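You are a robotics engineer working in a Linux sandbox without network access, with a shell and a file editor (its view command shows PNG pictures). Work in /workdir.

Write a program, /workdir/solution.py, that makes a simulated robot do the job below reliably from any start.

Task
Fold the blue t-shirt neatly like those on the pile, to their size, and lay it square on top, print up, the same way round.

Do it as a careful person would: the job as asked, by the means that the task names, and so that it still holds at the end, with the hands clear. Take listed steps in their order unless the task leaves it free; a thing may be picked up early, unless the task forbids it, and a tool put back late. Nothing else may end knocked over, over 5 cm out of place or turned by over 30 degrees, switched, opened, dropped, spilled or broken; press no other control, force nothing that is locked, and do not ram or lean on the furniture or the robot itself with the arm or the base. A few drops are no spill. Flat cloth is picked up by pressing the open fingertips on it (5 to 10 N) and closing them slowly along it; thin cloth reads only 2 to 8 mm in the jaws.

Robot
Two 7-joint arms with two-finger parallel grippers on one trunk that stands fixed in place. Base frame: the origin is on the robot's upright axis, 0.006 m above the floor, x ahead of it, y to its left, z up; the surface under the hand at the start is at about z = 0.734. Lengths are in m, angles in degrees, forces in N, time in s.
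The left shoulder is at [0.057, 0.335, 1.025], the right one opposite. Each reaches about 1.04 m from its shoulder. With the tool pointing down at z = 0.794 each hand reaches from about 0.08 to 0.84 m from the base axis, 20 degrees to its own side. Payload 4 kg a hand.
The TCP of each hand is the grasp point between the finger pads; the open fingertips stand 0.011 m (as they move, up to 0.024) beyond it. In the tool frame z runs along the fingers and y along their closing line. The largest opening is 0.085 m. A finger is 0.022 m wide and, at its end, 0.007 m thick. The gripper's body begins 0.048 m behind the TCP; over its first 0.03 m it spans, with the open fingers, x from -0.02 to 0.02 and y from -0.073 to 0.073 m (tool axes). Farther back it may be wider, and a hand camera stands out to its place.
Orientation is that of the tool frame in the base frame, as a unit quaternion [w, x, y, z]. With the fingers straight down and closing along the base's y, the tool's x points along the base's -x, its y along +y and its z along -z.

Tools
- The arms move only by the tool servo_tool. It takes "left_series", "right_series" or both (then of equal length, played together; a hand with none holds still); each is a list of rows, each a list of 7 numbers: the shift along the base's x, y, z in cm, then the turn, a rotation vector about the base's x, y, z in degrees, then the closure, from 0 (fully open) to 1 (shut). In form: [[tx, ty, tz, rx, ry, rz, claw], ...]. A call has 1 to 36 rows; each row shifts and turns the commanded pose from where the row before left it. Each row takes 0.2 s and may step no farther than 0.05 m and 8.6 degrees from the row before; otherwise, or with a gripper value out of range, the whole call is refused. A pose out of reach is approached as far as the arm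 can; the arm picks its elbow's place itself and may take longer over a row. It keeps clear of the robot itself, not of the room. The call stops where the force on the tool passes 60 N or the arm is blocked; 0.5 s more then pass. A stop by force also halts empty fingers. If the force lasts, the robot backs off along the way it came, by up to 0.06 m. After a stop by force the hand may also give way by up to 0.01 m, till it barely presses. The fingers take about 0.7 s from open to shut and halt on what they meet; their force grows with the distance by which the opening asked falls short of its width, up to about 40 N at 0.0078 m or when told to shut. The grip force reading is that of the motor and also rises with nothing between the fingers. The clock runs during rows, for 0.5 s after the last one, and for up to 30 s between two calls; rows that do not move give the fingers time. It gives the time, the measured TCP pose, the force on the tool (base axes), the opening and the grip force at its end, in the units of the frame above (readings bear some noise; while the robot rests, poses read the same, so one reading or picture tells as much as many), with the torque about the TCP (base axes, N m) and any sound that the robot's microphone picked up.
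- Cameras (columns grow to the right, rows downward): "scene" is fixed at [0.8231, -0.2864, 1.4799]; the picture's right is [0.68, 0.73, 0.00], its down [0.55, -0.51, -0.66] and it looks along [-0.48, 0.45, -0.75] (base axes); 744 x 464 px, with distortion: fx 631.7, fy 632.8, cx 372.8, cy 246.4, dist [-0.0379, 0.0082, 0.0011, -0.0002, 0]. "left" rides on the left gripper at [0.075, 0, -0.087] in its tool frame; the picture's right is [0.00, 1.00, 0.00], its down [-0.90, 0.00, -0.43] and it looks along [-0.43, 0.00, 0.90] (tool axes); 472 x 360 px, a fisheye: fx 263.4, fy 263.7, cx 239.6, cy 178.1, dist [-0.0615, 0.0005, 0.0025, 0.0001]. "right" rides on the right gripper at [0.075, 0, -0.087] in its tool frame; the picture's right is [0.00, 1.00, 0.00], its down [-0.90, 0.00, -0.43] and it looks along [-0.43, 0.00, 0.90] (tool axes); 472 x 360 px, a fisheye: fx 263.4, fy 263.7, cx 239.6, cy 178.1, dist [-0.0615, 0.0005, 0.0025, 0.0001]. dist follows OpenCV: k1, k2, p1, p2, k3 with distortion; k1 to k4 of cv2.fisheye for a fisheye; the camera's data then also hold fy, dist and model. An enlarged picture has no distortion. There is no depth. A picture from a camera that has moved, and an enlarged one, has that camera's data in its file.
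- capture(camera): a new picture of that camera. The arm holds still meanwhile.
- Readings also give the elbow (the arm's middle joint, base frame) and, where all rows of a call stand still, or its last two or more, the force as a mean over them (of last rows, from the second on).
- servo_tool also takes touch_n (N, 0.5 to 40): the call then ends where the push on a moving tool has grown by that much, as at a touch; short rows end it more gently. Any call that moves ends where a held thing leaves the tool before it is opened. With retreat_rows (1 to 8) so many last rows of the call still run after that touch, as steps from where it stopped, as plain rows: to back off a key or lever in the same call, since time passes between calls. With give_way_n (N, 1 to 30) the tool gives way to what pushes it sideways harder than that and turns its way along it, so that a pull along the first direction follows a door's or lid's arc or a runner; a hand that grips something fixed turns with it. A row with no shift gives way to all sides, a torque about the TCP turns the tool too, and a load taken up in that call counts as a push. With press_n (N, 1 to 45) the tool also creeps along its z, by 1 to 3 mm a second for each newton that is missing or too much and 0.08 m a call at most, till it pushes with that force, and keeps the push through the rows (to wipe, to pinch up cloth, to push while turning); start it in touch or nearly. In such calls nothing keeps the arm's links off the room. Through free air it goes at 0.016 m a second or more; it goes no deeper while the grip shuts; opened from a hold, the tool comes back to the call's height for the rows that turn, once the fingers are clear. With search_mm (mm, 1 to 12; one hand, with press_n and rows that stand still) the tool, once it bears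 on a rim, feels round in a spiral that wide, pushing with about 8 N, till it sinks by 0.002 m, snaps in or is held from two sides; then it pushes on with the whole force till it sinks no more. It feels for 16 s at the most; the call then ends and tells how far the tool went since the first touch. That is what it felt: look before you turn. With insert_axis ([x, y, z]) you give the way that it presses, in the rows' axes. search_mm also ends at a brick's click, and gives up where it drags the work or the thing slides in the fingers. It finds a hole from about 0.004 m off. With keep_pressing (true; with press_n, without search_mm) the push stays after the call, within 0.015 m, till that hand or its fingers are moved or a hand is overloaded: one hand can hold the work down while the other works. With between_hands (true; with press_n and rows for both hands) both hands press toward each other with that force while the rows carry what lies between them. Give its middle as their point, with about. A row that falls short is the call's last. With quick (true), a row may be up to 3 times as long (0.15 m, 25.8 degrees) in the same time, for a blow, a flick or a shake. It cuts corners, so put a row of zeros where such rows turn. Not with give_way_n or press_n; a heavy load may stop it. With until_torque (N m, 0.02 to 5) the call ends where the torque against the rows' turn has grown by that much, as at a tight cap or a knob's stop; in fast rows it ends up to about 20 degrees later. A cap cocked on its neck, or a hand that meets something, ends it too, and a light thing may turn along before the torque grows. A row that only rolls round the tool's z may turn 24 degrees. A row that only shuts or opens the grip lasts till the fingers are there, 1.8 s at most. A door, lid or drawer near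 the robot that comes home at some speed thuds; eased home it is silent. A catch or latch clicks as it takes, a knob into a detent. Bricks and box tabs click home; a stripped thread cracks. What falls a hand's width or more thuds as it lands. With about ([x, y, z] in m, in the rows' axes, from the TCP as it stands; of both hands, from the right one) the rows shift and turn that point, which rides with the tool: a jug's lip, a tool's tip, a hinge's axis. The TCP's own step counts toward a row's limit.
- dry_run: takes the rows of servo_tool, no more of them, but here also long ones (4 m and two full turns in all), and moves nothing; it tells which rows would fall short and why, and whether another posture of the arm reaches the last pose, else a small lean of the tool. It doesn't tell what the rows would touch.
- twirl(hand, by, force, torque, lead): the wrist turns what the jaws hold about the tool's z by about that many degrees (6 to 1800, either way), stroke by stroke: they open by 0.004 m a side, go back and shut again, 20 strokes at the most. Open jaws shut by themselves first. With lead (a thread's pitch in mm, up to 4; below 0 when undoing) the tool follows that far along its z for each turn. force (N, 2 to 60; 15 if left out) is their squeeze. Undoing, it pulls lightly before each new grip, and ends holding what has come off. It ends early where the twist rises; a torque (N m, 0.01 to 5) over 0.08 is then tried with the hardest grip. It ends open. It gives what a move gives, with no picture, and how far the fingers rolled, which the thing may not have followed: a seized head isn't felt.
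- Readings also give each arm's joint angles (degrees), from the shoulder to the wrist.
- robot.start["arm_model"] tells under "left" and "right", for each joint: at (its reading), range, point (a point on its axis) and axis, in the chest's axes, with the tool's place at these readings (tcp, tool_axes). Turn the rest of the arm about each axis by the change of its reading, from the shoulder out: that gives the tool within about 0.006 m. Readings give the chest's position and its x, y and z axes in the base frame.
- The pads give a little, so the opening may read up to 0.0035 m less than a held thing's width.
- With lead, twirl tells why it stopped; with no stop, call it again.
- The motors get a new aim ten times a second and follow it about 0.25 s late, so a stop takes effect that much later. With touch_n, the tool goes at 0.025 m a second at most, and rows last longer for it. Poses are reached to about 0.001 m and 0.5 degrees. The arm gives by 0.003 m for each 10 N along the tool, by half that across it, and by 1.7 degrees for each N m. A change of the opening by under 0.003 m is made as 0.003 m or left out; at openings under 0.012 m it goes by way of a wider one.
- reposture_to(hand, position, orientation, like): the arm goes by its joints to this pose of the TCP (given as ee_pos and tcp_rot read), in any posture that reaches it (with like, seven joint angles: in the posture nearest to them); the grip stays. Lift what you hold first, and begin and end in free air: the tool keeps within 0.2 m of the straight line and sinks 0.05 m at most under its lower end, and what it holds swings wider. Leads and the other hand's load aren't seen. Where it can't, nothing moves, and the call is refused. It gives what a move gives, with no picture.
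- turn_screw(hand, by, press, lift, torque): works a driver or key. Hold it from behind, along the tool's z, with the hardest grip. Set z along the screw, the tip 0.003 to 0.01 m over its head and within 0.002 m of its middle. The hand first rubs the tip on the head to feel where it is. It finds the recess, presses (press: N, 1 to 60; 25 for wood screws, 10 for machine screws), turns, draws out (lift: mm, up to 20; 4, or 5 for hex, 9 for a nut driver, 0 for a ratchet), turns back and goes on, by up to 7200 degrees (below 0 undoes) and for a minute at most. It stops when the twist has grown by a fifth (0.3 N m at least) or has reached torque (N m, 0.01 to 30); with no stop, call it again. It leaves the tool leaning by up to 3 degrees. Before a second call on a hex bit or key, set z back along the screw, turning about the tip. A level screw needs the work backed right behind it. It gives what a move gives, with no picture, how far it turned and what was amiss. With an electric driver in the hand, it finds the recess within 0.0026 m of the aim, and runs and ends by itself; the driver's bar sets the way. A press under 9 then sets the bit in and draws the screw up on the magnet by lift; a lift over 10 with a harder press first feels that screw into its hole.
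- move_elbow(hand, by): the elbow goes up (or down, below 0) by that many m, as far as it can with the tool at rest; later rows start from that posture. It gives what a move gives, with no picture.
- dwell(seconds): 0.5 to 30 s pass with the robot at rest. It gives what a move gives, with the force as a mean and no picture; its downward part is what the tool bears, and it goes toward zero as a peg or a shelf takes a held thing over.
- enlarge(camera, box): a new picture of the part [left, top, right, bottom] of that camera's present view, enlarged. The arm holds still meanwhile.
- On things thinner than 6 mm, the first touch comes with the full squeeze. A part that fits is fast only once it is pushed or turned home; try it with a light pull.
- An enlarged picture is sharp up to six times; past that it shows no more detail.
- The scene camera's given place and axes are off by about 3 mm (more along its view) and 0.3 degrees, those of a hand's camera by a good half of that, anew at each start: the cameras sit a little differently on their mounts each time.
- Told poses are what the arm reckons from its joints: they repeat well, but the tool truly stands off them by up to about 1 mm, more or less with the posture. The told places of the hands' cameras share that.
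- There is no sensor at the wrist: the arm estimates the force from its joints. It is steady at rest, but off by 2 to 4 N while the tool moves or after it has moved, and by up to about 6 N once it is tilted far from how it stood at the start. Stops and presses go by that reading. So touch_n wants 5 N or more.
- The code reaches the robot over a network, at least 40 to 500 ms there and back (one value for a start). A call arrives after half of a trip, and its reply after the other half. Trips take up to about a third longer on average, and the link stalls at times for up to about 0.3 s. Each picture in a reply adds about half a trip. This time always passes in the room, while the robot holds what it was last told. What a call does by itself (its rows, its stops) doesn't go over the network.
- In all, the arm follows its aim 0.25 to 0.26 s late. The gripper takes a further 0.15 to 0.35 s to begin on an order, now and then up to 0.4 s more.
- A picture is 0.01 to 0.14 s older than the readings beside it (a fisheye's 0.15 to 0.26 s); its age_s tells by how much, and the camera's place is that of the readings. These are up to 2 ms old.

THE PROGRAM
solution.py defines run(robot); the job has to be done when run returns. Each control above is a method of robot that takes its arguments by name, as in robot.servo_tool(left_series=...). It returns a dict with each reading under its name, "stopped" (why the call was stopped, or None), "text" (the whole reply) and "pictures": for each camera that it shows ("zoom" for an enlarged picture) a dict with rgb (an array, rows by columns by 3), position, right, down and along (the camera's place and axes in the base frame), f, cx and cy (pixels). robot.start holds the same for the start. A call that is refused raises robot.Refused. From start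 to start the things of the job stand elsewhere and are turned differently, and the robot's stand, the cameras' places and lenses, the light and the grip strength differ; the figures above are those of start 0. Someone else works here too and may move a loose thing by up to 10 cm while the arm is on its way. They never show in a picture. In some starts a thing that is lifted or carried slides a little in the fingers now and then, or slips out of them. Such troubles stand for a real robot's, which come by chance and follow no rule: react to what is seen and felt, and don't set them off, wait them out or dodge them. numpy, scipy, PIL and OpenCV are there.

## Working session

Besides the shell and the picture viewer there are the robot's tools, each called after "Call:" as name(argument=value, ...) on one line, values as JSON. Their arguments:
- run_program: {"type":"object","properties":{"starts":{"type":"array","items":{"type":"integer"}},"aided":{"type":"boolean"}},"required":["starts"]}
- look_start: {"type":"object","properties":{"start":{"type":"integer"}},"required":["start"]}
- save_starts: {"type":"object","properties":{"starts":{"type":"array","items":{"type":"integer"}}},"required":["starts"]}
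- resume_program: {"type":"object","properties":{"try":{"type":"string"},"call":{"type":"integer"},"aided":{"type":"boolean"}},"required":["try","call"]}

Start 0 reads:
clock: 0.0
left_ee_pos: [0.4618, 0.2864, 1.0258]
left_tcp_rot: [0.001, -0.002, 1.0, 0.0]
left_force: [0.0, 0.0, 0.0]
left_wrist_torque: [0.0, 0.0, 0.0]
left_gripper_width: 0.0853
left_grasp_force: 0.1
left_joint angles: [-31.7, 22.2, -53.2, 92.3, 18.3, 74.7, 155.5]
left_elbow: [0.1872, 0.418, 1.416]
right_ee_pos: [0.4407, -0.1316, 1.0763]
right_tcp_rot: [0.0, 0.0, 1.0, 0.0]
right_force: [0.0, 0.0, 0.0]
right_wrist_torque: [0.0, 0.0, 0.0]
right_gripper_width: 0.0853
right_grasp_force: 0.0
right_joint angles: [-0.9, 21.0, -41.8, 80.5, 13.9, 83.6, 139.5]
right_elbow: [0.207, -0.3388, 1.4191]
chest position: [0.0, -0.0001, 1.025]
chest axes: [[1.0, 0.0002, 0.0], [-0.0002, 1.0, 0.0], [0.0, 0.0, 1.0]]
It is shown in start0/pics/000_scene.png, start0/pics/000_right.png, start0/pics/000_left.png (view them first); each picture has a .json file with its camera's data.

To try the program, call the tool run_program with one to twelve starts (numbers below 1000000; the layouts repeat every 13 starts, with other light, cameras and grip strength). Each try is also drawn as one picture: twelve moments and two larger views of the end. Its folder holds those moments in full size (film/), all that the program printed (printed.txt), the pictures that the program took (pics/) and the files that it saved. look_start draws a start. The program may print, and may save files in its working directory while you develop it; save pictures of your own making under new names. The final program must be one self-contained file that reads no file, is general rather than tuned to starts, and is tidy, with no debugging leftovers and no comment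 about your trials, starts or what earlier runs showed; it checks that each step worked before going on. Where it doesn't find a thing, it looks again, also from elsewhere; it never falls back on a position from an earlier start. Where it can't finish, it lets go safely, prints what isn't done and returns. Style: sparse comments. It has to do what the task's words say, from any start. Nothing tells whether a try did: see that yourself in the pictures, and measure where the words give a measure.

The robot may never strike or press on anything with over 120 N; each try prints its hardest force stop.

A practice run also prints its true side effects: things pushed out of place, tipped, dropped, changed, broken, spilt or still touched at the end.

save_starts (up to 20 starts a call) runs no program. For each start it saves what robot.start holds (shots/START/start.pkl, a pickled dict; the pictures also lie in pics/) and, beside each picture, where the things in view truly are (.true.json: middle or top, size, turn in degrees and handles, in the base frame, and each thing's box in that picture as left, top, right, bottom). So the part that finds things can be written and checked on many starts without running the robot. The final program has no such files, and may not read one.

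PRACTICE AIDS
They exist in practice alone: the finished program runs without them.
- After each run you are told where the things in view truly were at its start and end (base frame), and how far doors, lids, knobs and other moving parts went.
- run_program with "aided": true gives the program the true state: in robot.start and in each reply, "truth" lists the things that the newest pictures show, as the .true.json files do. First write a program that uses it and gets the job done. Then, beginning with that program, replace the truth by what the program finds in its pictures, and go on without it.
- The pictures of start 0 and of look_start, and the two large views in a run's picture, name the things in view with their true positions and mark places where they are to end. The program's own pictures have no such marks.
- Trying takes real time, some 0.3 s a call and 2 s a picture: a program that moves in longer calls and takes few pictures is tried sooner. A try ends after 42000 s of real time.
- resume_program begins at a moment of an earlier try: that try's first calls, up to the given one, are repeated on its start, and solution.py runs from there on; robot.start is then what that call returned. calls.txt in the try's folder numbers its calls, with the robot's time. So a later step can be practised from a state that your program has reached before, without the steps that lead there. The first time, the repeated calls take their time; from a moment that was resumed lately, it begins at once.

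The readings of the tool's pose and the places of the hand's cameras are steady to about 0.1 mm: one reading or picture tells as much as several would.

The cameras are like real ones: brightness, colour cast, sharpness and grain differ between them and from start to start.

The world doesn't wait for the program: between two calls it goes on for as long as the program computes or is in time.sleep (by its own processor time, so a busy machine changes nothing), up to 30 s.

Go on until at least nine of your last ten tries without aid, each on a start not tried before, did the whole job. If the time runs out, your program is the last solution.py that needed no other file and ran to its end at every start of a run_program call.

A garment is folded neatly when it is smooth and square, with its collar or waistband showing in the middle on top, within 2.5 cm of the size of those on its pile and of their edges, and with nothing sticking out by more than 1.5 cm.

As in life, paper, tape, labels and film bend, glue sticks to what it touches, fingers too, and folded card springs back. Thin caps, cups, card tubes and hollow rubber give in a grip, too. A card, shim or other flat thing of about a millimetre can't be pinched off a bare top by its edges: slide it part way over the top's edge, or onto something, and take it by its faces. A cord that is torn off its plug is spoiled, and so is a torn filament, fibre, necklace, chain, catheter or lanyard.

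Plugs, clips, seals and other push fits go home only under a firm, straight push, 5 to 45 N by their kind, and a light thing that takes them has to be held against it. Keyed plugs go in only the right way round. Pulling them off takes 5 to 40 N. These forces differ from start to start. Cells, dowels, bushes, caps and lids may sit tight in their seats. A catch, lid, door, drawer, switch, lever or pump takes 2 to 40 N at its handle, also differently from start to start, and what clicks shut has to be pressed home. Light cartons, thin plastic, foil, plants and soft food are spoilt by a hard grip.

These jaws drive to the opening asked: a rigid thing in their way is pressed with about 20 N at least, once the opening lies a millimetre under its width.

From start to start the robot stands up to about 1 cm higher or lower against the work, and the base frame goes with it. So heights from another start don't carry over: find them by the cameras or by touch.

```bash
cd /workdir; ls -laR . | head -50; cat start0/pics/*.json; nproc; free -g
```

```text
.:
total 16
drwxr-xr-x  4 agent agent 4096 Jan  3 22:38 .
drwxr-xr-x 22 root  root  4096 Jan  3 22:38 ..
drwxr-xr-x  2 agent agent 4096 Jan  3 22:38 pics
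drwxr-xr-x  3 agent agent 4096 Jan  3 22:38 start0

./pics:
total 8
drwxr-xr-x 2 agent agent 4096 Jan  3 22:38 .
drwxr-xr-x 4 agent agent 4096 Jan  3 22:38 ..

./start0:
total 12
drwxr-xr-x 3 agent agent 4096 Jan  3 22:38 .
drwxr-xr-x 4 agent agent 4096 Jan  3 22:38 ..
drwxr-xr-x 2 agent agent 4096 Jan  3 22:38 pics

./start0/pics:
total 1008
drwxr-xr-x 2 agent agent   4096 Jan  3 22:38 .
drwxr-xr-x 3 agent agent   4096 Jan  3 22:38 ..
-rw-r--r-- 1 agent agent    272 Jan  1  1970 000_left.json
-rw-r--r-- 1 agent agent 254487 Jan  1  1970 000_left.png
-rw-r--r-- 1 agent agent    273 Jan  1  1970 000_right.json
-rw-r--r-- 1 agent agent 247017 Jan  1  1970 000_right.png
-rw-r--r-- 1 agent agent    276 Jan  1  1970 000_scene.json
-rw-r--r-- 1 agent agent 502218 Jan  1  1970 000_scene.png
{"position": [0.3864, 0.2858, 1.1133], "right": [-0.0038, 1.0, -0.002], "down": [0.9021, 0.0043, 0.4316], "along": [0.4316, -0.0001, -0.9021], "f": 263.4, "cx": 239.6, "cy": 178.1, "fy": 263.7, "dist": [-0.0615, 0.0005, 0.0025, 0.0001], "model": "fisheye", "age_s": 0.186}{"position": [0.3662, -0.1313, 1.1643], "right": [-0.0005, 1.0, -0.0011], "down": [0.9023, 0.001, 0.4311], "along": [0.4311, -0.0008, -0.9023], "f": 263.4, "cx": 239.6, "cy": 178.1, "fy": 263.7, "dist": [-0.0615, 0.0005, 0.0025, 0.0001], "model": "fisheye", "age_s": 0.205}{"position": [0.8231, -0.2864, 1.4799], "right": [0.6838, 0.7296, 0.0], "down": [0.5453, -0.511, -0.6645], "along": [-0.4848, 0.4544, -0.7473], "f": 631.7, "cx": 372.8, "cy": 246.4, "fy": 632.8, "dist": [-0.0379, 0.0082, 0.0011, -0.0002, 0], "model": "radial", "age_s": 0.056}2
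               total        used        free      shared  buff/cache   available
Mem:               3           0           3           0           0           3
Swap:              0           0           0
```

View /workdir/start0/pics/000_scene.png

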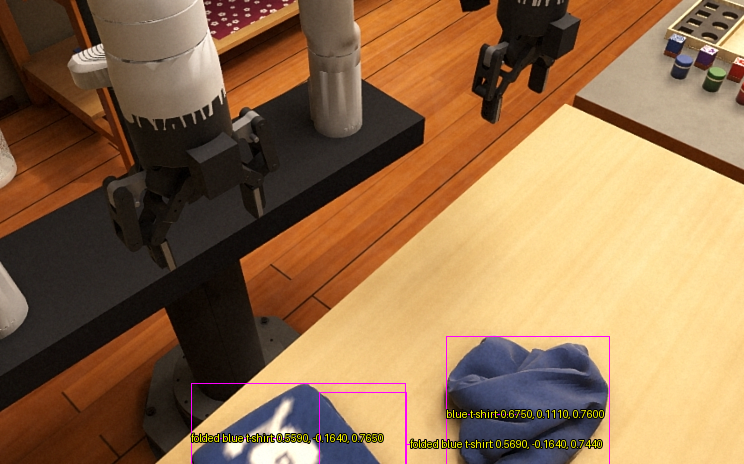

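View /workdir/start0/pics/000_right.png

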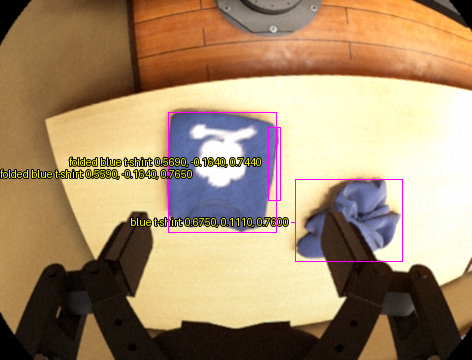

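View /workdir/start0/pics/000_left.png

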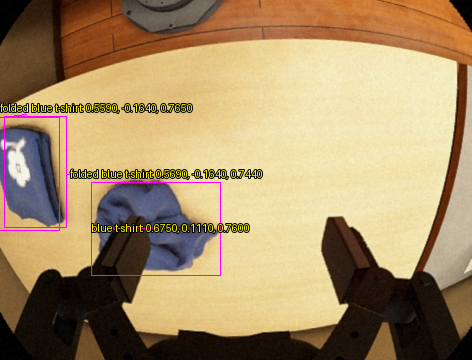

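Call:
save_starts(starts=[0,1,2,3,4,5,6,7,8,9,10,11,12,13,14,15,16,17,18,19])

```text
shots/0: start.pkl, pics/000_scene.true.json, pics/000_right.true.json, pics/000_left.true.json
shots/1: start.pkl, pics/000_scene.true.json, pics/000_right.true.json, pics/000_left.true.json
shots/2: start.pkl, pics/000_scene.true.json, pics/000_right.true.json, pics/000_left.true.json
shots/3: start.pkl, pics/000_scene.true.json, pics/000_right.true.json, pics/000_left.true.json
shots/4: start.pkl, pics/000_scene.true.json, pics/000_right.true.json, pics/000_left.true.json
shots/5: start.pkl, pics/000_scene.true.json, pics/000_right.true.json, pics/000_left.true.json
shots/6: start.pkl, pics/000_scene.true.json, pics/000_right.true.json, pics/000_left.true.json
shots/7: start.pkl, pics/000_scene.true.json, pics/000_right.true.json, pics/000_left.true.json
shots/8: start.pkl, pics/000_scene.true.json, pics/000_right.true.json, pics/000_left.true.json
shots/9: start.pkl, pics/000_scene.true.json, pics/000_right.true.json, pics/000_left.true.json
shots/10: start.pkl, pics/000_scene.true.json, pics/000_right.true.json, pics/000_left.true.json
shots/11: start.pkl, pics/000_scene.true.json, pics/000_right.true.json, pics/000_left.true.json
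shots/12: start.pkl, pics/000_scene.true.json, pics/000_right.true.json, pics/000_left.true.json
shots/13: start.pkl, pics/000_scene.true.json, pics/000_right.true.json, pics/000_left.true.json
shots/14: start.pkl, pics/000_scene.true.json, pics/000_right.true.json, pics/000_left.true.json
shots/15: start.pkl, pics/000_scene.true.json, pics/000_right.true.json, pics/000_left.true.json
shots/16: start.pkl, pics/000_scene.true.json, pics/000_right.true.json, pics/000_left.true.json
shots/17: start.pkl, pics/000_scene.true.json, pics/000_right.true.json, pics/000_left.true.json
shots/18: start.pkl, pics/000_scene.true.json, pics/000_right.true.json, pics/000_left.true.json
shots/19: start.pkl, pics/000_scene.true.json, pics/000_right.true.json, pics/000_left.true.json
```

```bash
cd /workdir; ls shots/0/pics; for i in 0 1 2; do cat shots/$i/pics/000_right.true.json; echo; done; python3 -c "
import pickle
d=pickle.load(open('shots/0/start.pkl','rb'))
for k,v in d.items():
    if k=='pictures':
        for c,p in v.items(): print(c,{a:(b if a!='rgb' else b.shape) for a,b in p.items()})
    else: print(k,v)
"; python3 --version; pip list 2>/dev/null; which gcc g++ cc clang rustc; lscpu | head -30
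```

```text
000_left.json
000_left.png
000_left.true.json
000_right.json
000_right.png
000_right.true.json
000_scene.json
000_scene.png
000_scene.true.json
{"time_s": 0.0, "things": [{"name": "blue t-shirt", "centre": [0.675, 0.111, 0.76], "corners": [[0.595, 0.05, 0.765], [0.749, -0.001, 0.741], [0.735, 0.209, 0.742], [0.576, 0.173, 0.739]], "top_z": 0.807, "own_corners": [[0.691, 0.1, 0.735], [0.672, 0.165, 0.735], [0.66, 0.205, 0.739], [0.721, 0.024, 0.735]], "lies_open": 0.24, "neck": [0.703, 0.223, 0.735], "box": [295, 179, 402, 261]}, {"name": "folded blue t-shirt", "centre": [0.559, -0.164, 0.765], "size": [0.189, 0.229, 0.021], "yaw": -96.0, "tilt": 0, "foot_top_z": [0.755, 0.776], "box": [168, 112, 276, 232]}, {"name": "folded blue t-shirt", "centre": [0.569, -0.164, 0.744], "size": [0.189, 0.229, 0.021], "yaw": -99.0, "tilt": 0, "foot_top_z": [0.732, 0.756], "box": [268, 127, 280, 200]}]}
{"time_s": 0.0, "things": [{"name": "blue t-shirt", "centre": [0.441, -0.018, 0.773], "corners": [[0.331, 0.02, 0.753], [0.377, -0.095, 0.779], [0.538, -0.112, 0.755], [0.478, 0.09, 0.755]], "top_z": 0.821, "own_corners": [[0.459, -0.025, 0.749], [0.426, 0.033, 0.749], [0.405, 0.069, 0.753], [0.506, -0.093, 0.748]], "lies_open": 0.24, "neck": [0.443, 0.097, 0.749], "box": [258, -22, 432, 143]}, {"name": "folded blue t-shirt", "centre": [0.444, -0.384, 0.779], "size": [0.189, 0.229, 0.021], "yaw": -92.0, "tilt": 0, "foot_top_z": [0.768, 0.789], "box": [9, -16, 155, 159]}, {"name": "folded blue t-shirt", "centre": [0.455, -0.381, 0.758], "size": [0.189, 0.229, 0.021], "yaw": -95.0, "tilt": 0, "foot_top_z": [0.745, 0.77], "box": [65, -2, 157, 156]}]}
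{"time_s": 0.0, "things": [{"name": "blue t-shirt", "centre": [0.603, -0.016, 0.765], "corners": [[0.507, 0.052, 0.745], [0.519, -0.072, 0.77], [0.67, -0.133, 0.747], [0.668, 0.078, 0.747]], "top_z": 0.812, "own_corners": [[0.618, -0.027, 0.74], [0.603, 0.038, 0.74], [0.593, 0.079, 0.744], [0.644, -0.106, 0.74]], "lies_open": 0.24, "neck": [0.637, 0.094, 0.741], "box": [238, 141, 366, 235]}, {"name": "folded blue t-shirt", "centre": [0.52, -0.366, 0.77], "size": [0.189, 0.229, 0.021], "yaw": -96.0, "tilt": 0, "foot_top_z": [0.76, 0.781], "box": [70, 91, 164, 214]}, {"name": "folded blue t-shirt", "centre": [0.53, -0.364, 0.749], "size": [0.189, 0.229, 0.021], "yaw": -99.0, "tilt": 0, "foot_top_z": [0.737, 0.761], "box": [152, 104, 166, 207]}]}
stopped None
text clock: 0.0
left_ee_pos: [0.4618, 0.2864, 1.0258]
left_tcp_rot: [0.001, -0.002, 1.0, 0.0]
left_force: [0.0, 0.0, 0.0]
left_wrist_torque: [0.0, 0.0, 0.0]
left_gripper_width: 0.0853
left_grasp_force: 0.1
left_joint angles: [-31.7, 22.2, -53.2, 92.3, 18.3, 74.7, 155.5]
left_elbow: [0.1872, 0.418, 1.416]
right_ee_pos: [0.4407, -0.1316, 1.0763]
right_tcp_rot: [0.0, 0.0, 1.0, 0.0]
right_force: [0.0, 0.0, 0.0]
right_wrist_torque: [0.0, 0.0, 0.0]
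right_gripper_width: 0.0853
right_grasp_force: 0.0
right_joint angles: [-0.9, 21.0, -41.8, 80.5, 13.9, 83.6, 139.5]
right_elbow: [0.207, -0.3388, 1.4191]
chest position: [0.0, -0.0001, 1.025]
chest axes: [[1.0, 0.0002, 0.0], [-0.0002, 1.0, 0.0], [0.0, 0.0, 1.0]]
clock 0.0
left_ee_pos [0.4618, 0.2864, 1.0258]
left_tcp_rot [0.001, -0.002, 1.0, 0.0]
left_force [0.0, 0.0, 0.0]
left_wrist_torque [0.0, 0.0, 0.0]
left_gripper_width 0.0853
left_grasp_force 0.1
left_joint angles [-31.7, 22.2, -53.2, 92.3, 18.3, 74.7, 155.5]
left_elbow [0.1872, 0.418, 1.416]
right_ee_pos [0.4407, -0.1316, 1.0763]
right_tcp_rot [0.0, 0.0, 1.0, 0.0]
right_force [0.0, 0.0, 0.0]
right_wrist_torque [0.0, 0.0, 0.0]
right_gripper_width 0.0853
right_grasp_force 0.0
right_joint angles [-0.9, 21.0, -41.8, 80.5, 13.9, 83.6, 139.5]
right_elbow [0.207, -0.3388, 1.4191]
chest position [0.0, -0.0001, 1.025]
chest axes [[1.0, 0.0002, 0.0], [-0.0002, 1.0, 0.0], [0.0, 0.0, 1.0]]
scene {'position': array([ 0.8231, -0.2864,  1.4799]), 'right': array([0.6838, 0.7296, 0.    ]), 'down': array([ 0.5453, -0.511 , -0.6645]), 'along': array([-0.4848,  0.4544, -0.7473]), 'f': 631.7, 'cx': 372.8, 'cy': 246.4, 'fy': 632.8, 'dist': array([-0.0379,  0.0082,  0.0011, -0.0002,  0.    ]), 'model': 'radial', 'age_s': 0.056, 'rgb': (464, 744, 3)}
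right {'position': array([ 0.3662, -0.1313,  1.1643]), 'right': array([-5.0e-04,  1.0e+00, -1.1e-03]), 'down': array([0.9023, 0.001 , 0.4311]), 'along': array([ 4.311e-01, -8.000e-04, -9.023e-01]), 'f': 263.4, 'cx': 239.6, 'cy': 178.1, 'fy': 263.7, 'dist': array([-0.0615,  0.0005,  0.0025,  0.0001]), 'model': 'fisheye', 'age_s': 0.205, 'rgb': (360, 472, 3)}
left {'position': array([0.3864, 0.2858, 1.1133]), 'right': array([-0.0038,  1.    , -0.002 ]), 'down': array([0.9021, 0.0043, 0.4316]), 'along': array([ 4.316e-01, -1.000e-04, -9.021e-01]), 'f': 263.4, 'cx': 239.6, 'cy': 178.1, 'fy': 263.7, 'dist': array([-0.0615,  0.0005,  0.0025,  0.0001]), 'model': 'fisheye', 'age_s': 0.186, 'rgb': (360, 472, 3)}
arm_model {'left': {'at': [-31.65, 22.25, -53.18, 92.26, 18.3, 74.68, 155.47], 'range': [[-175.0, 175.0], [-126.0, 126.0], [-175.0, 175.0], [2.0, 145.0], [-175.0, 175.0], [-117.0, 117.0], [-175.0, 175.0]], 'point': [[0.06, 0.33, -0.1284], [0.0572, 0.3346, 0.0], [0.1216, 0.3818, 0.1947], [0.1874, 0.4179, 0.3914], [0.3686, 0.3292, 0.3385], [0.4616, 0.2869, 0.3106], [0.4617, 0.2866, 0.1431]], 'axis': [[0.0, 0.0, -1.0], [-0.5248, 0.8512, 0.0], [0.3223, 0.1987, 0.9256], [0.3163, 0.899, -0.3031], [0.8789, -0.3979, -0.2631], [0.4124, 0.911, -0.0002], [0.001, -0.0007, -1.0]], 'slides': [False, False, False, False, False, False, False], 'tcp': [0.4618, 0.2865, 0.0011], 'tool_axes': [[-1.0, -0.003, -0.001], [-0.003, 1.0, -0.0007], [0.001, -0.0007, -1.0]]}, 'right': {'at': [-0.93, 21.04, -41.76, 80.54, 13.92, 83.63, 139.55], 'range': [[-175.0, 175.0], [-126.0, 126.0], [-175.0, 175.0], [2.0, 145.0], [-175.0, 175.0], [-117.0, 117.0], [-175.0, 175.0]], 'point': [[0.06, -0.33, -0.1284], [0.0599, -0.3354, 0.0], [0.1353, -0.343, 0.1964], [0.2069, -0.3394, 0.3942], [0.3607, -0.2002, 0.3727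], [0.4407, -0.1318, 0.361], [0.4406, -0.1316, 0.1935]], 'axis': [[0.0, 0.0, 1.0], [0.0163, 0.9999, 0.0], [-0.3589, 0.0059, -0.9334], [-0.6094, 0.7559, 0.2391], [-0.7563, -0.6447, 0.1107], [-0.6487, 0.761, -0.0001], [-0.0003, -0.0001, 1.0]], 'slides': [False, False, False, False, False, False, False], 'tcp': [0.4407, -0.1316, 0.0515], 'tool_axes': [[-1.0, 0.0001, -0.0003], [0.0001, 1.0, 0.0001], [0.0003, 0.0001, -1.0]]}}
Python 3.13.15which: no gcc in (/usr/local/sbin:/usr/local/bin:/usr/sbin:/usr/bin:/sbin:/bin)
which: no g++ in (/usr/local/sbin:/usr/local/bin:/usr/sbin:/usr/bin:/sbin:/bin)
which: no cc in (/usr/local/sbin:/usr/local/bin:/usr/sbin:/usr/bin:/sbin:/bin)
which: no clang in (/usr/local/sbin:/usr/local/bin:/usr/sbin:/usr/bin:/sbin:/bin)
which: no rustc in (/usr/local/sbin:/usr/local/bin:/usr/sbin:/usr/bin:/sbin:/bin)
bash: lscpu: command not found
```

```bash
cd /workdir; mkdir -p v; python3 -c "
from PIL import Image
for g in range(4):
    W=Image.new('RGB',(577+472*2,360*4))
    for k in range(4):
        i=g*4+k
        W.paste(Image.open(f'shots/{i}/pics/000_scene.png').resize((577,360)),(0,360*k))
        W.paste(Image.open(f'shots/{i}/pics/000_right.png'),(577,360*k))
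        W.paste(Image.open(f'shots/{i}/pics/000_left.png'),(577+472,360*k))
    W.save(f'v/starts{g}.png')
"
```

```text
(no output)
```

View /workdir/v/starts0.png

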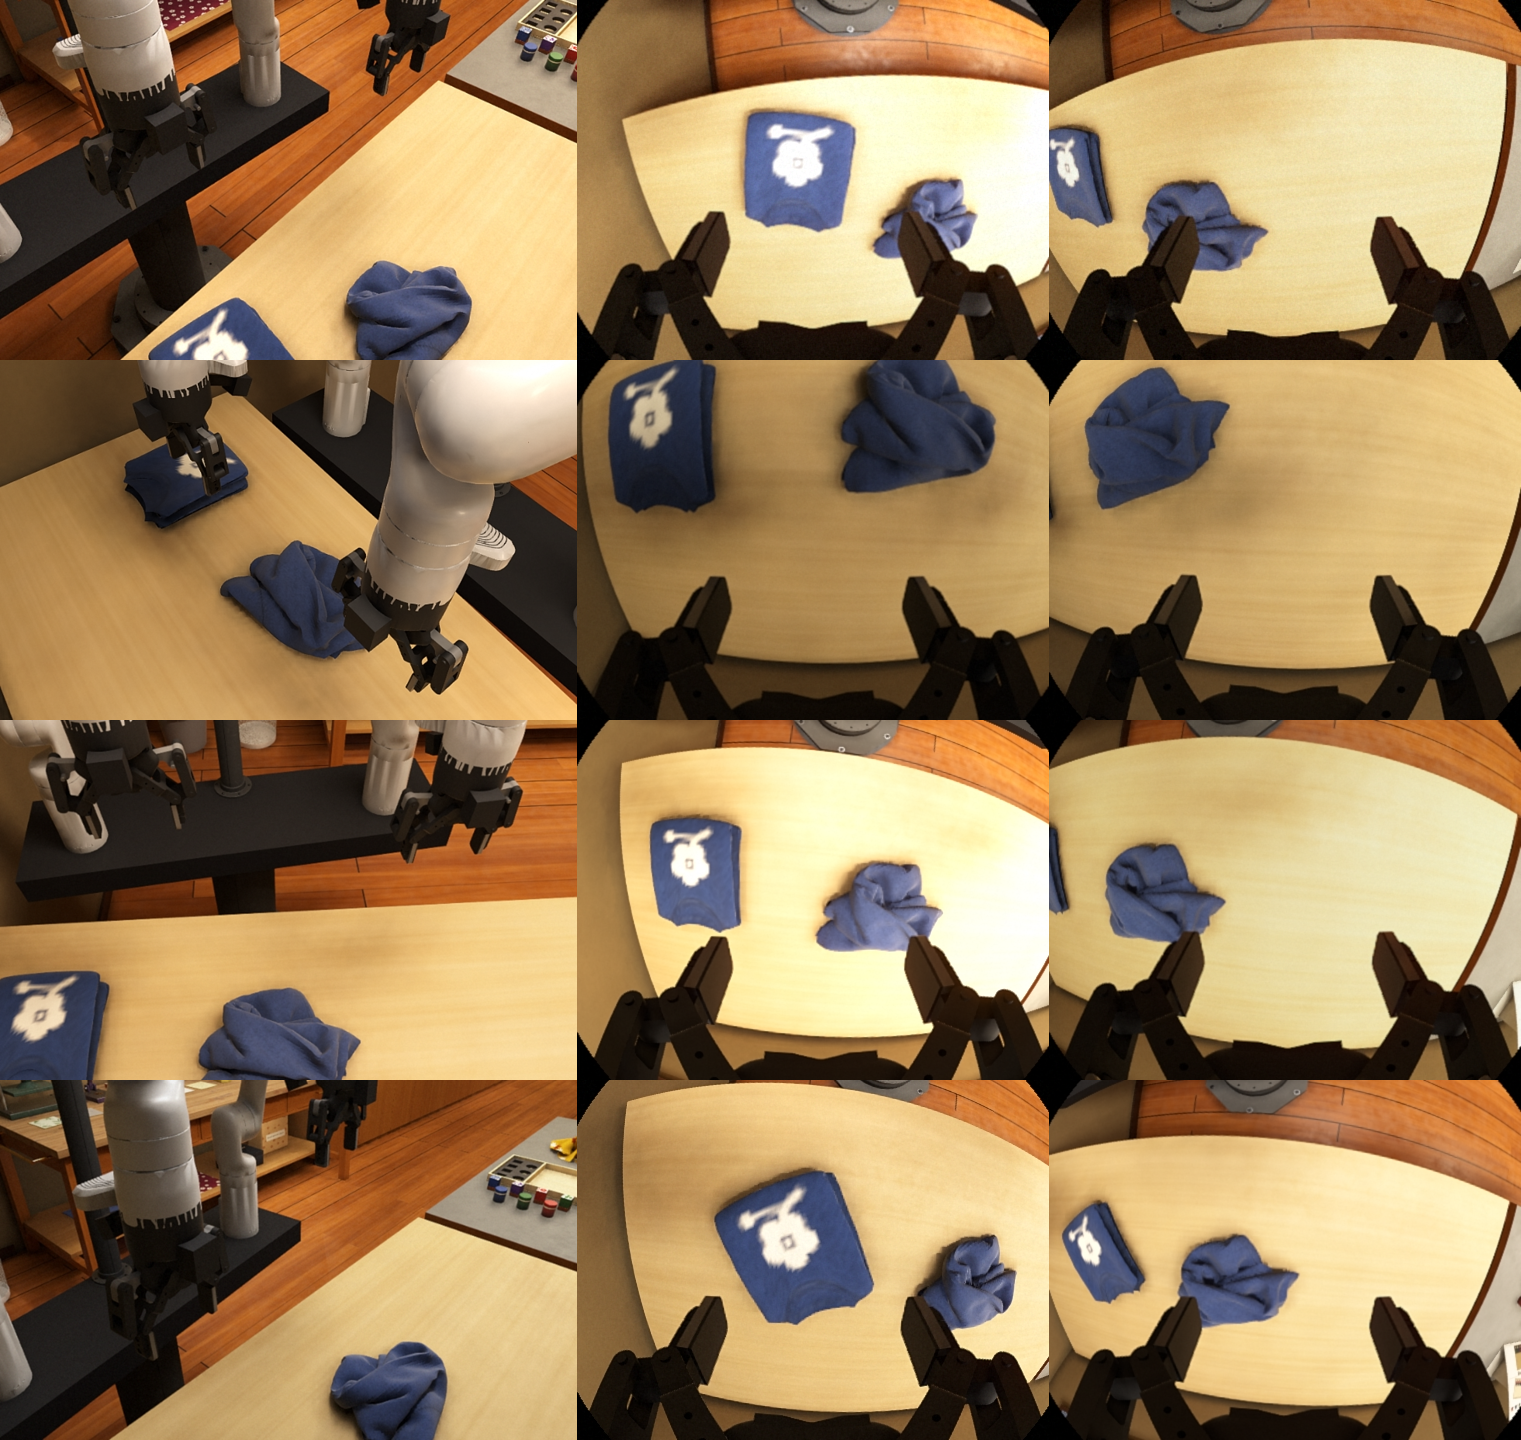

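View /workdir/v/starts1.png

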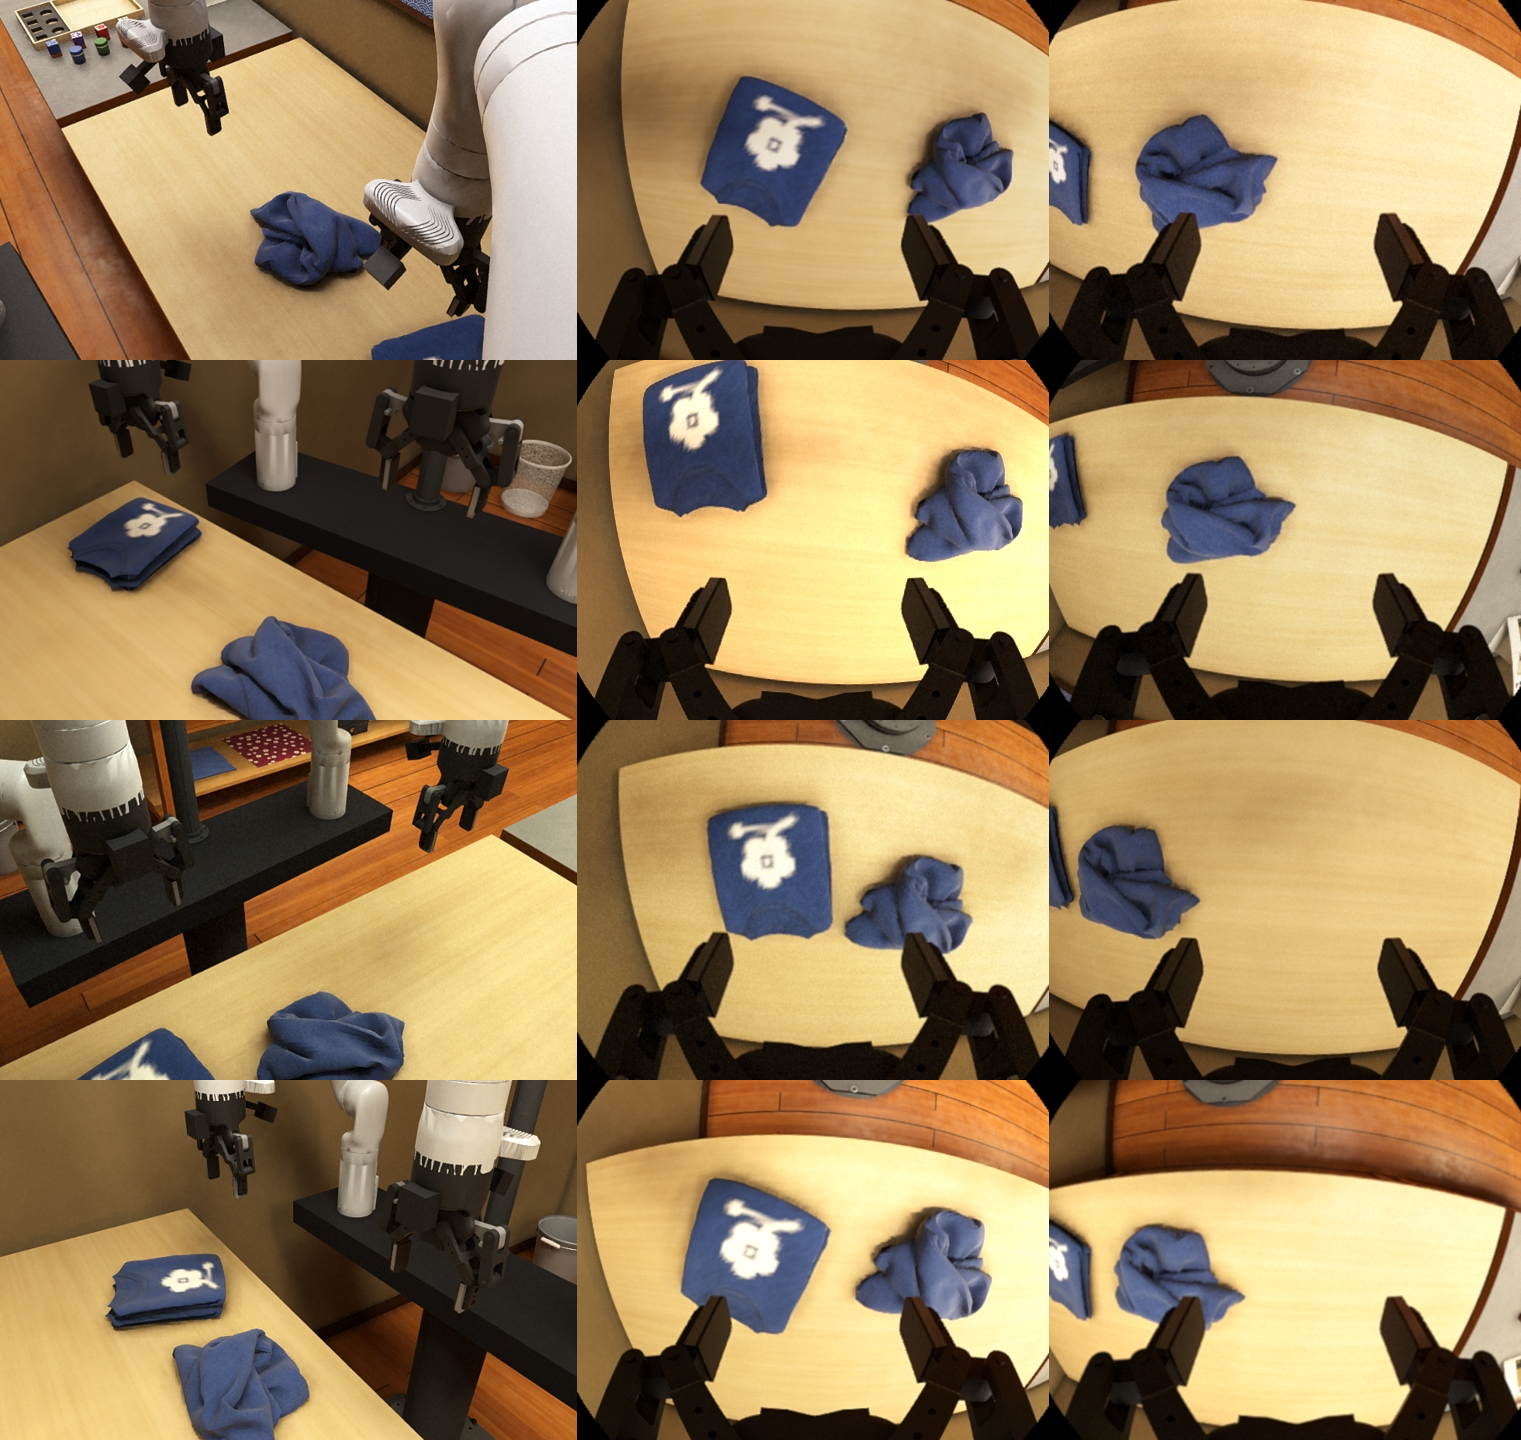

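View /workdir/v/starts2.png

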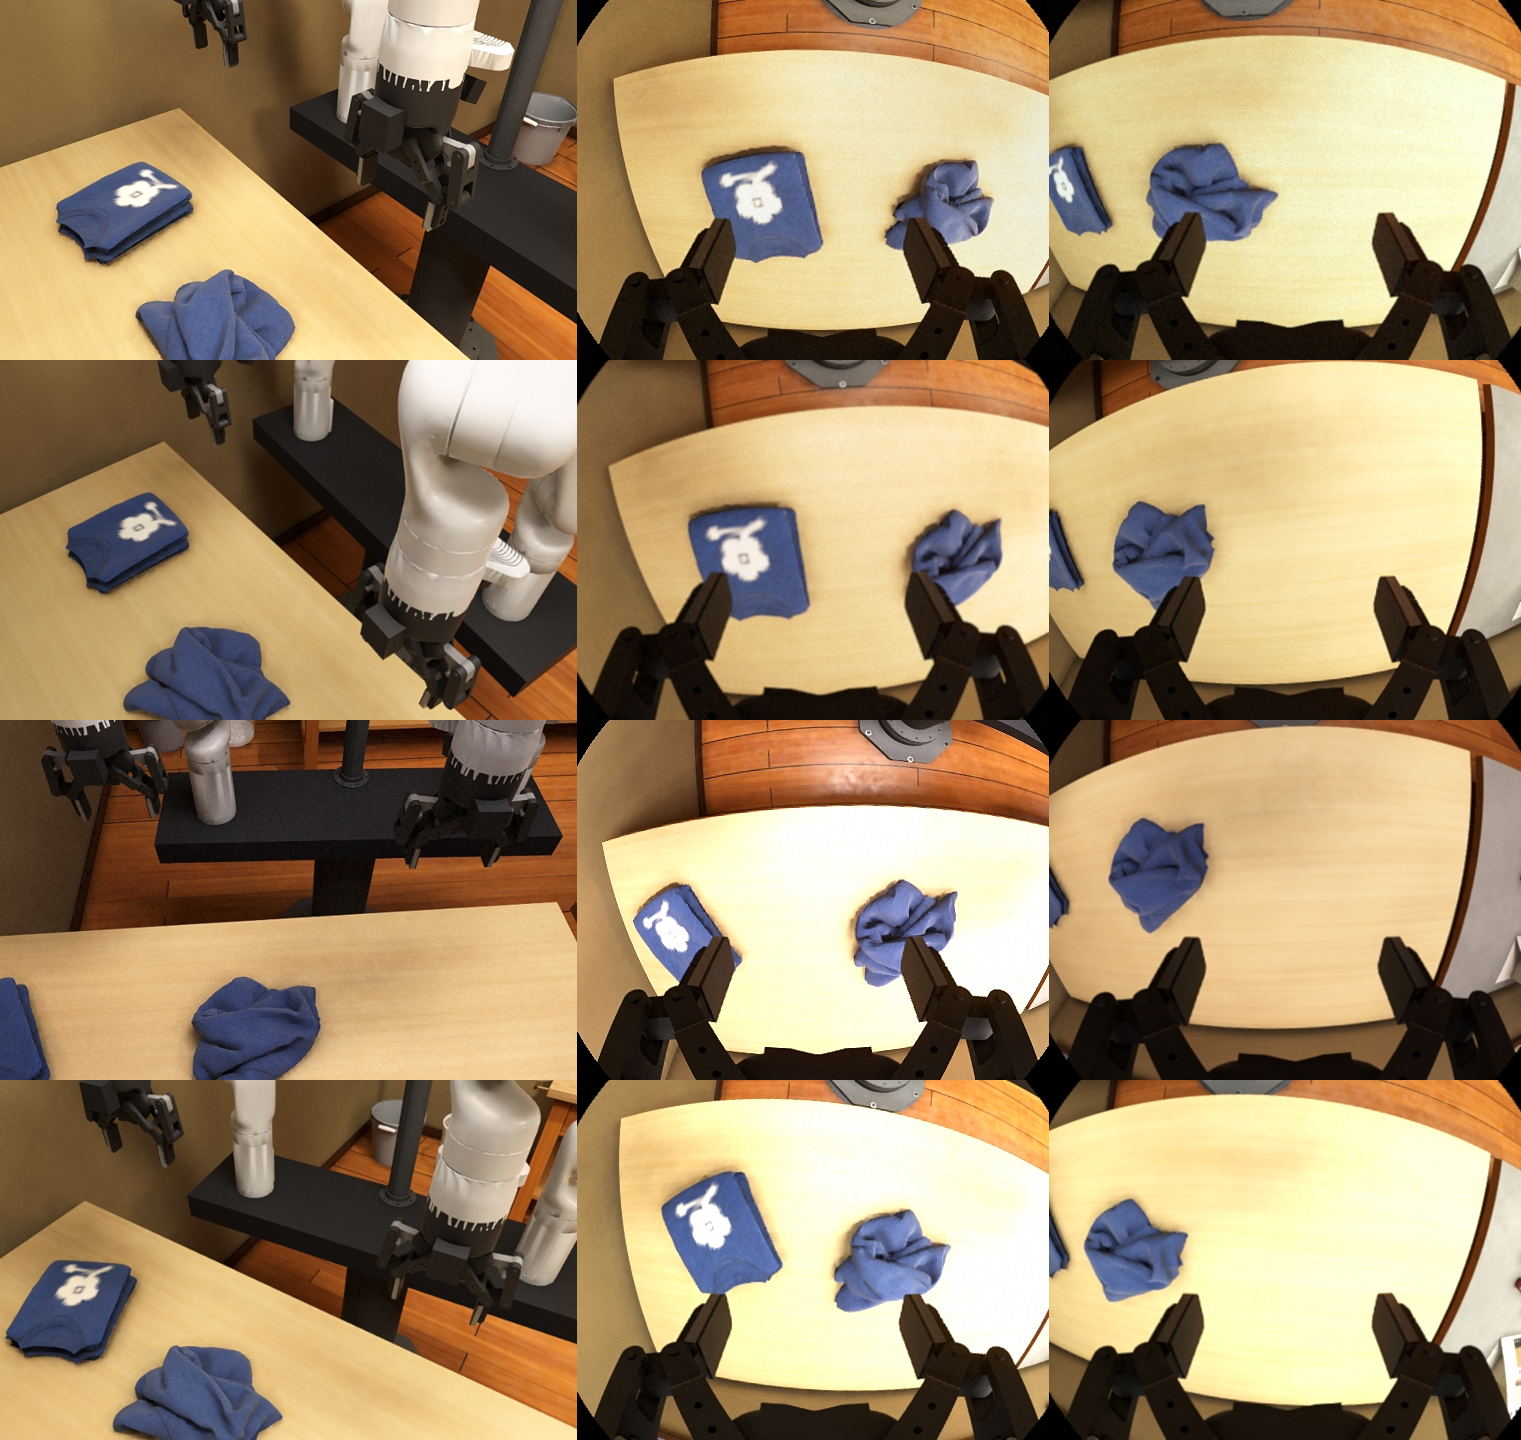

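View /workdir/v/starts3.png

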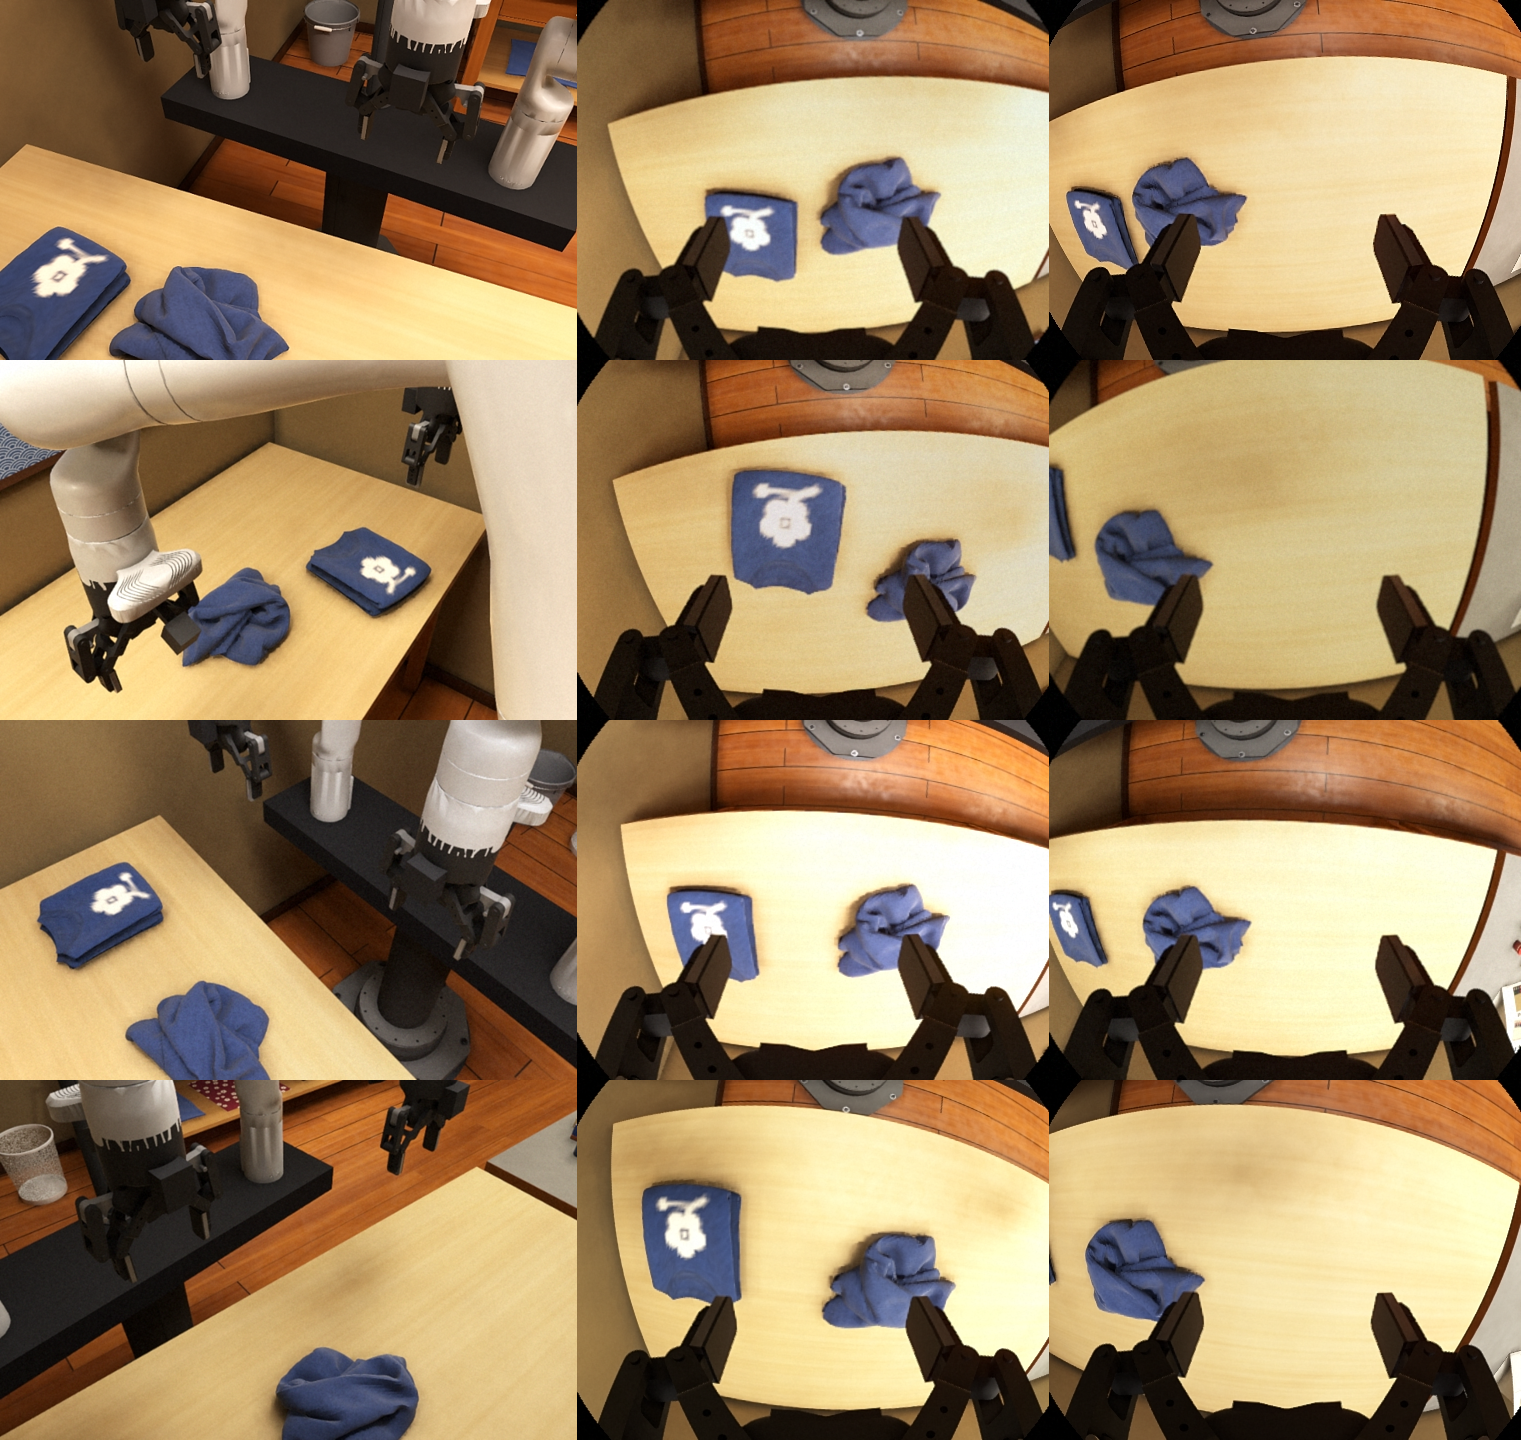

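```bash
cd /workdir; mkdir -p dev; cat > dev/cam.py <<'EOF'
import numpy as np, cv2
def project(pic, P):
    P=np.asarray(P,float)
    d=P-np.asarray(pic['position'])
    x,y,z=d@np.asarray(pic['right']),d@np.asarray(pic['down']),d@np.asarray(pic['along'])
    k=pic.get('dist'); model=pic.get('model')
    if model=='fisheye':
        r=np.hypot(x,y)+1e-12; t=np.arctan2(r,z); t2=t*t
        s=t*(1+t2*(k[0]+t2*(k[1]+t2*(k[2]+t2*k[3]))))/r
        a,b=x*s,y*s
    else:
        z=np.maximum(z,1e-6); a,b=x/z,y/z
        if k is not None:
            r2=np.minimum(a*a+b*b,2); s=1+r2*(k[0]+r2*(k[1]+r2*k[4]))
            a,b=a*s+2*k[2]*a*b+k[3]*(r2+2*a*a),b*s+k[2]*(r2+2*b*b)+2*k[3]*a*b
    return np.stack([pic['f']*a+pic['cx'],pic.get('fy',pic['f'])*b+pic['cy']],-1)
def ortho(pic,z,x0=0.1,x1=1.3,y0=-0.9,y1=0.9,res=0.002):
    xs=np.arange(x1,x0,-res); ys=np.arange(y1,y0,-res)
    X,Y=np.meshgrid(xs,ys,indexing='ij')
    uv=project(pic,np.stack([X,Y,np.full_like(X,z)],-1)).astype(np.float32)
    return cv2.remap(pic['rgb'],uv[...,0],uv[...,1],cv2.INTER_CUBIC)
def grid(im,x0=0.1,x1=1.3,y0=-0.9,y1=0.9,res=0.002,step=0.1):
    im=im.copy()
    for x in np.arange(np.ceil(x0/step)*step,x1,step):
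        r=int(round((x1-x)/res)); im[r:r+1,::3]=(255,0,0); cv2.putText(im,f'{x:.2f}',(0,r),0,0.4,(0,255,0))
    for y in np.arange(np.ceil(y0/step)*step,y1,step):
        c=int(round((y1-y)/res)); im[::3,c:c+1]=(255,0,0); cv2.putText(im,f'{y:.2f}',(c,10),0,0.35,(0,255,0))
    return im
EOF
python3 -c "
import sys;sys.path.insert(0,'dev')
from cam import *
import pickle
from PIL import Image
ims=[]
for i,z in [(0,0.732),(1,0.745),(10,0.746)]:
    d=pickle.load(open(f'shots/{i}/start.pkl','rb'))
    ims.append(np.hstack([grid(ortho(d['pictures'][c],z,y0=-1.1,res=0.0025),y0=-1.1,res=0.0025) for c in ['left','right']]))
Image.fromarray(np.vstack(ims)).save('v/o.png')
"; python3 -c "import mujoco;print(mujoco.__version__)"
```

```text
3.10.0
```

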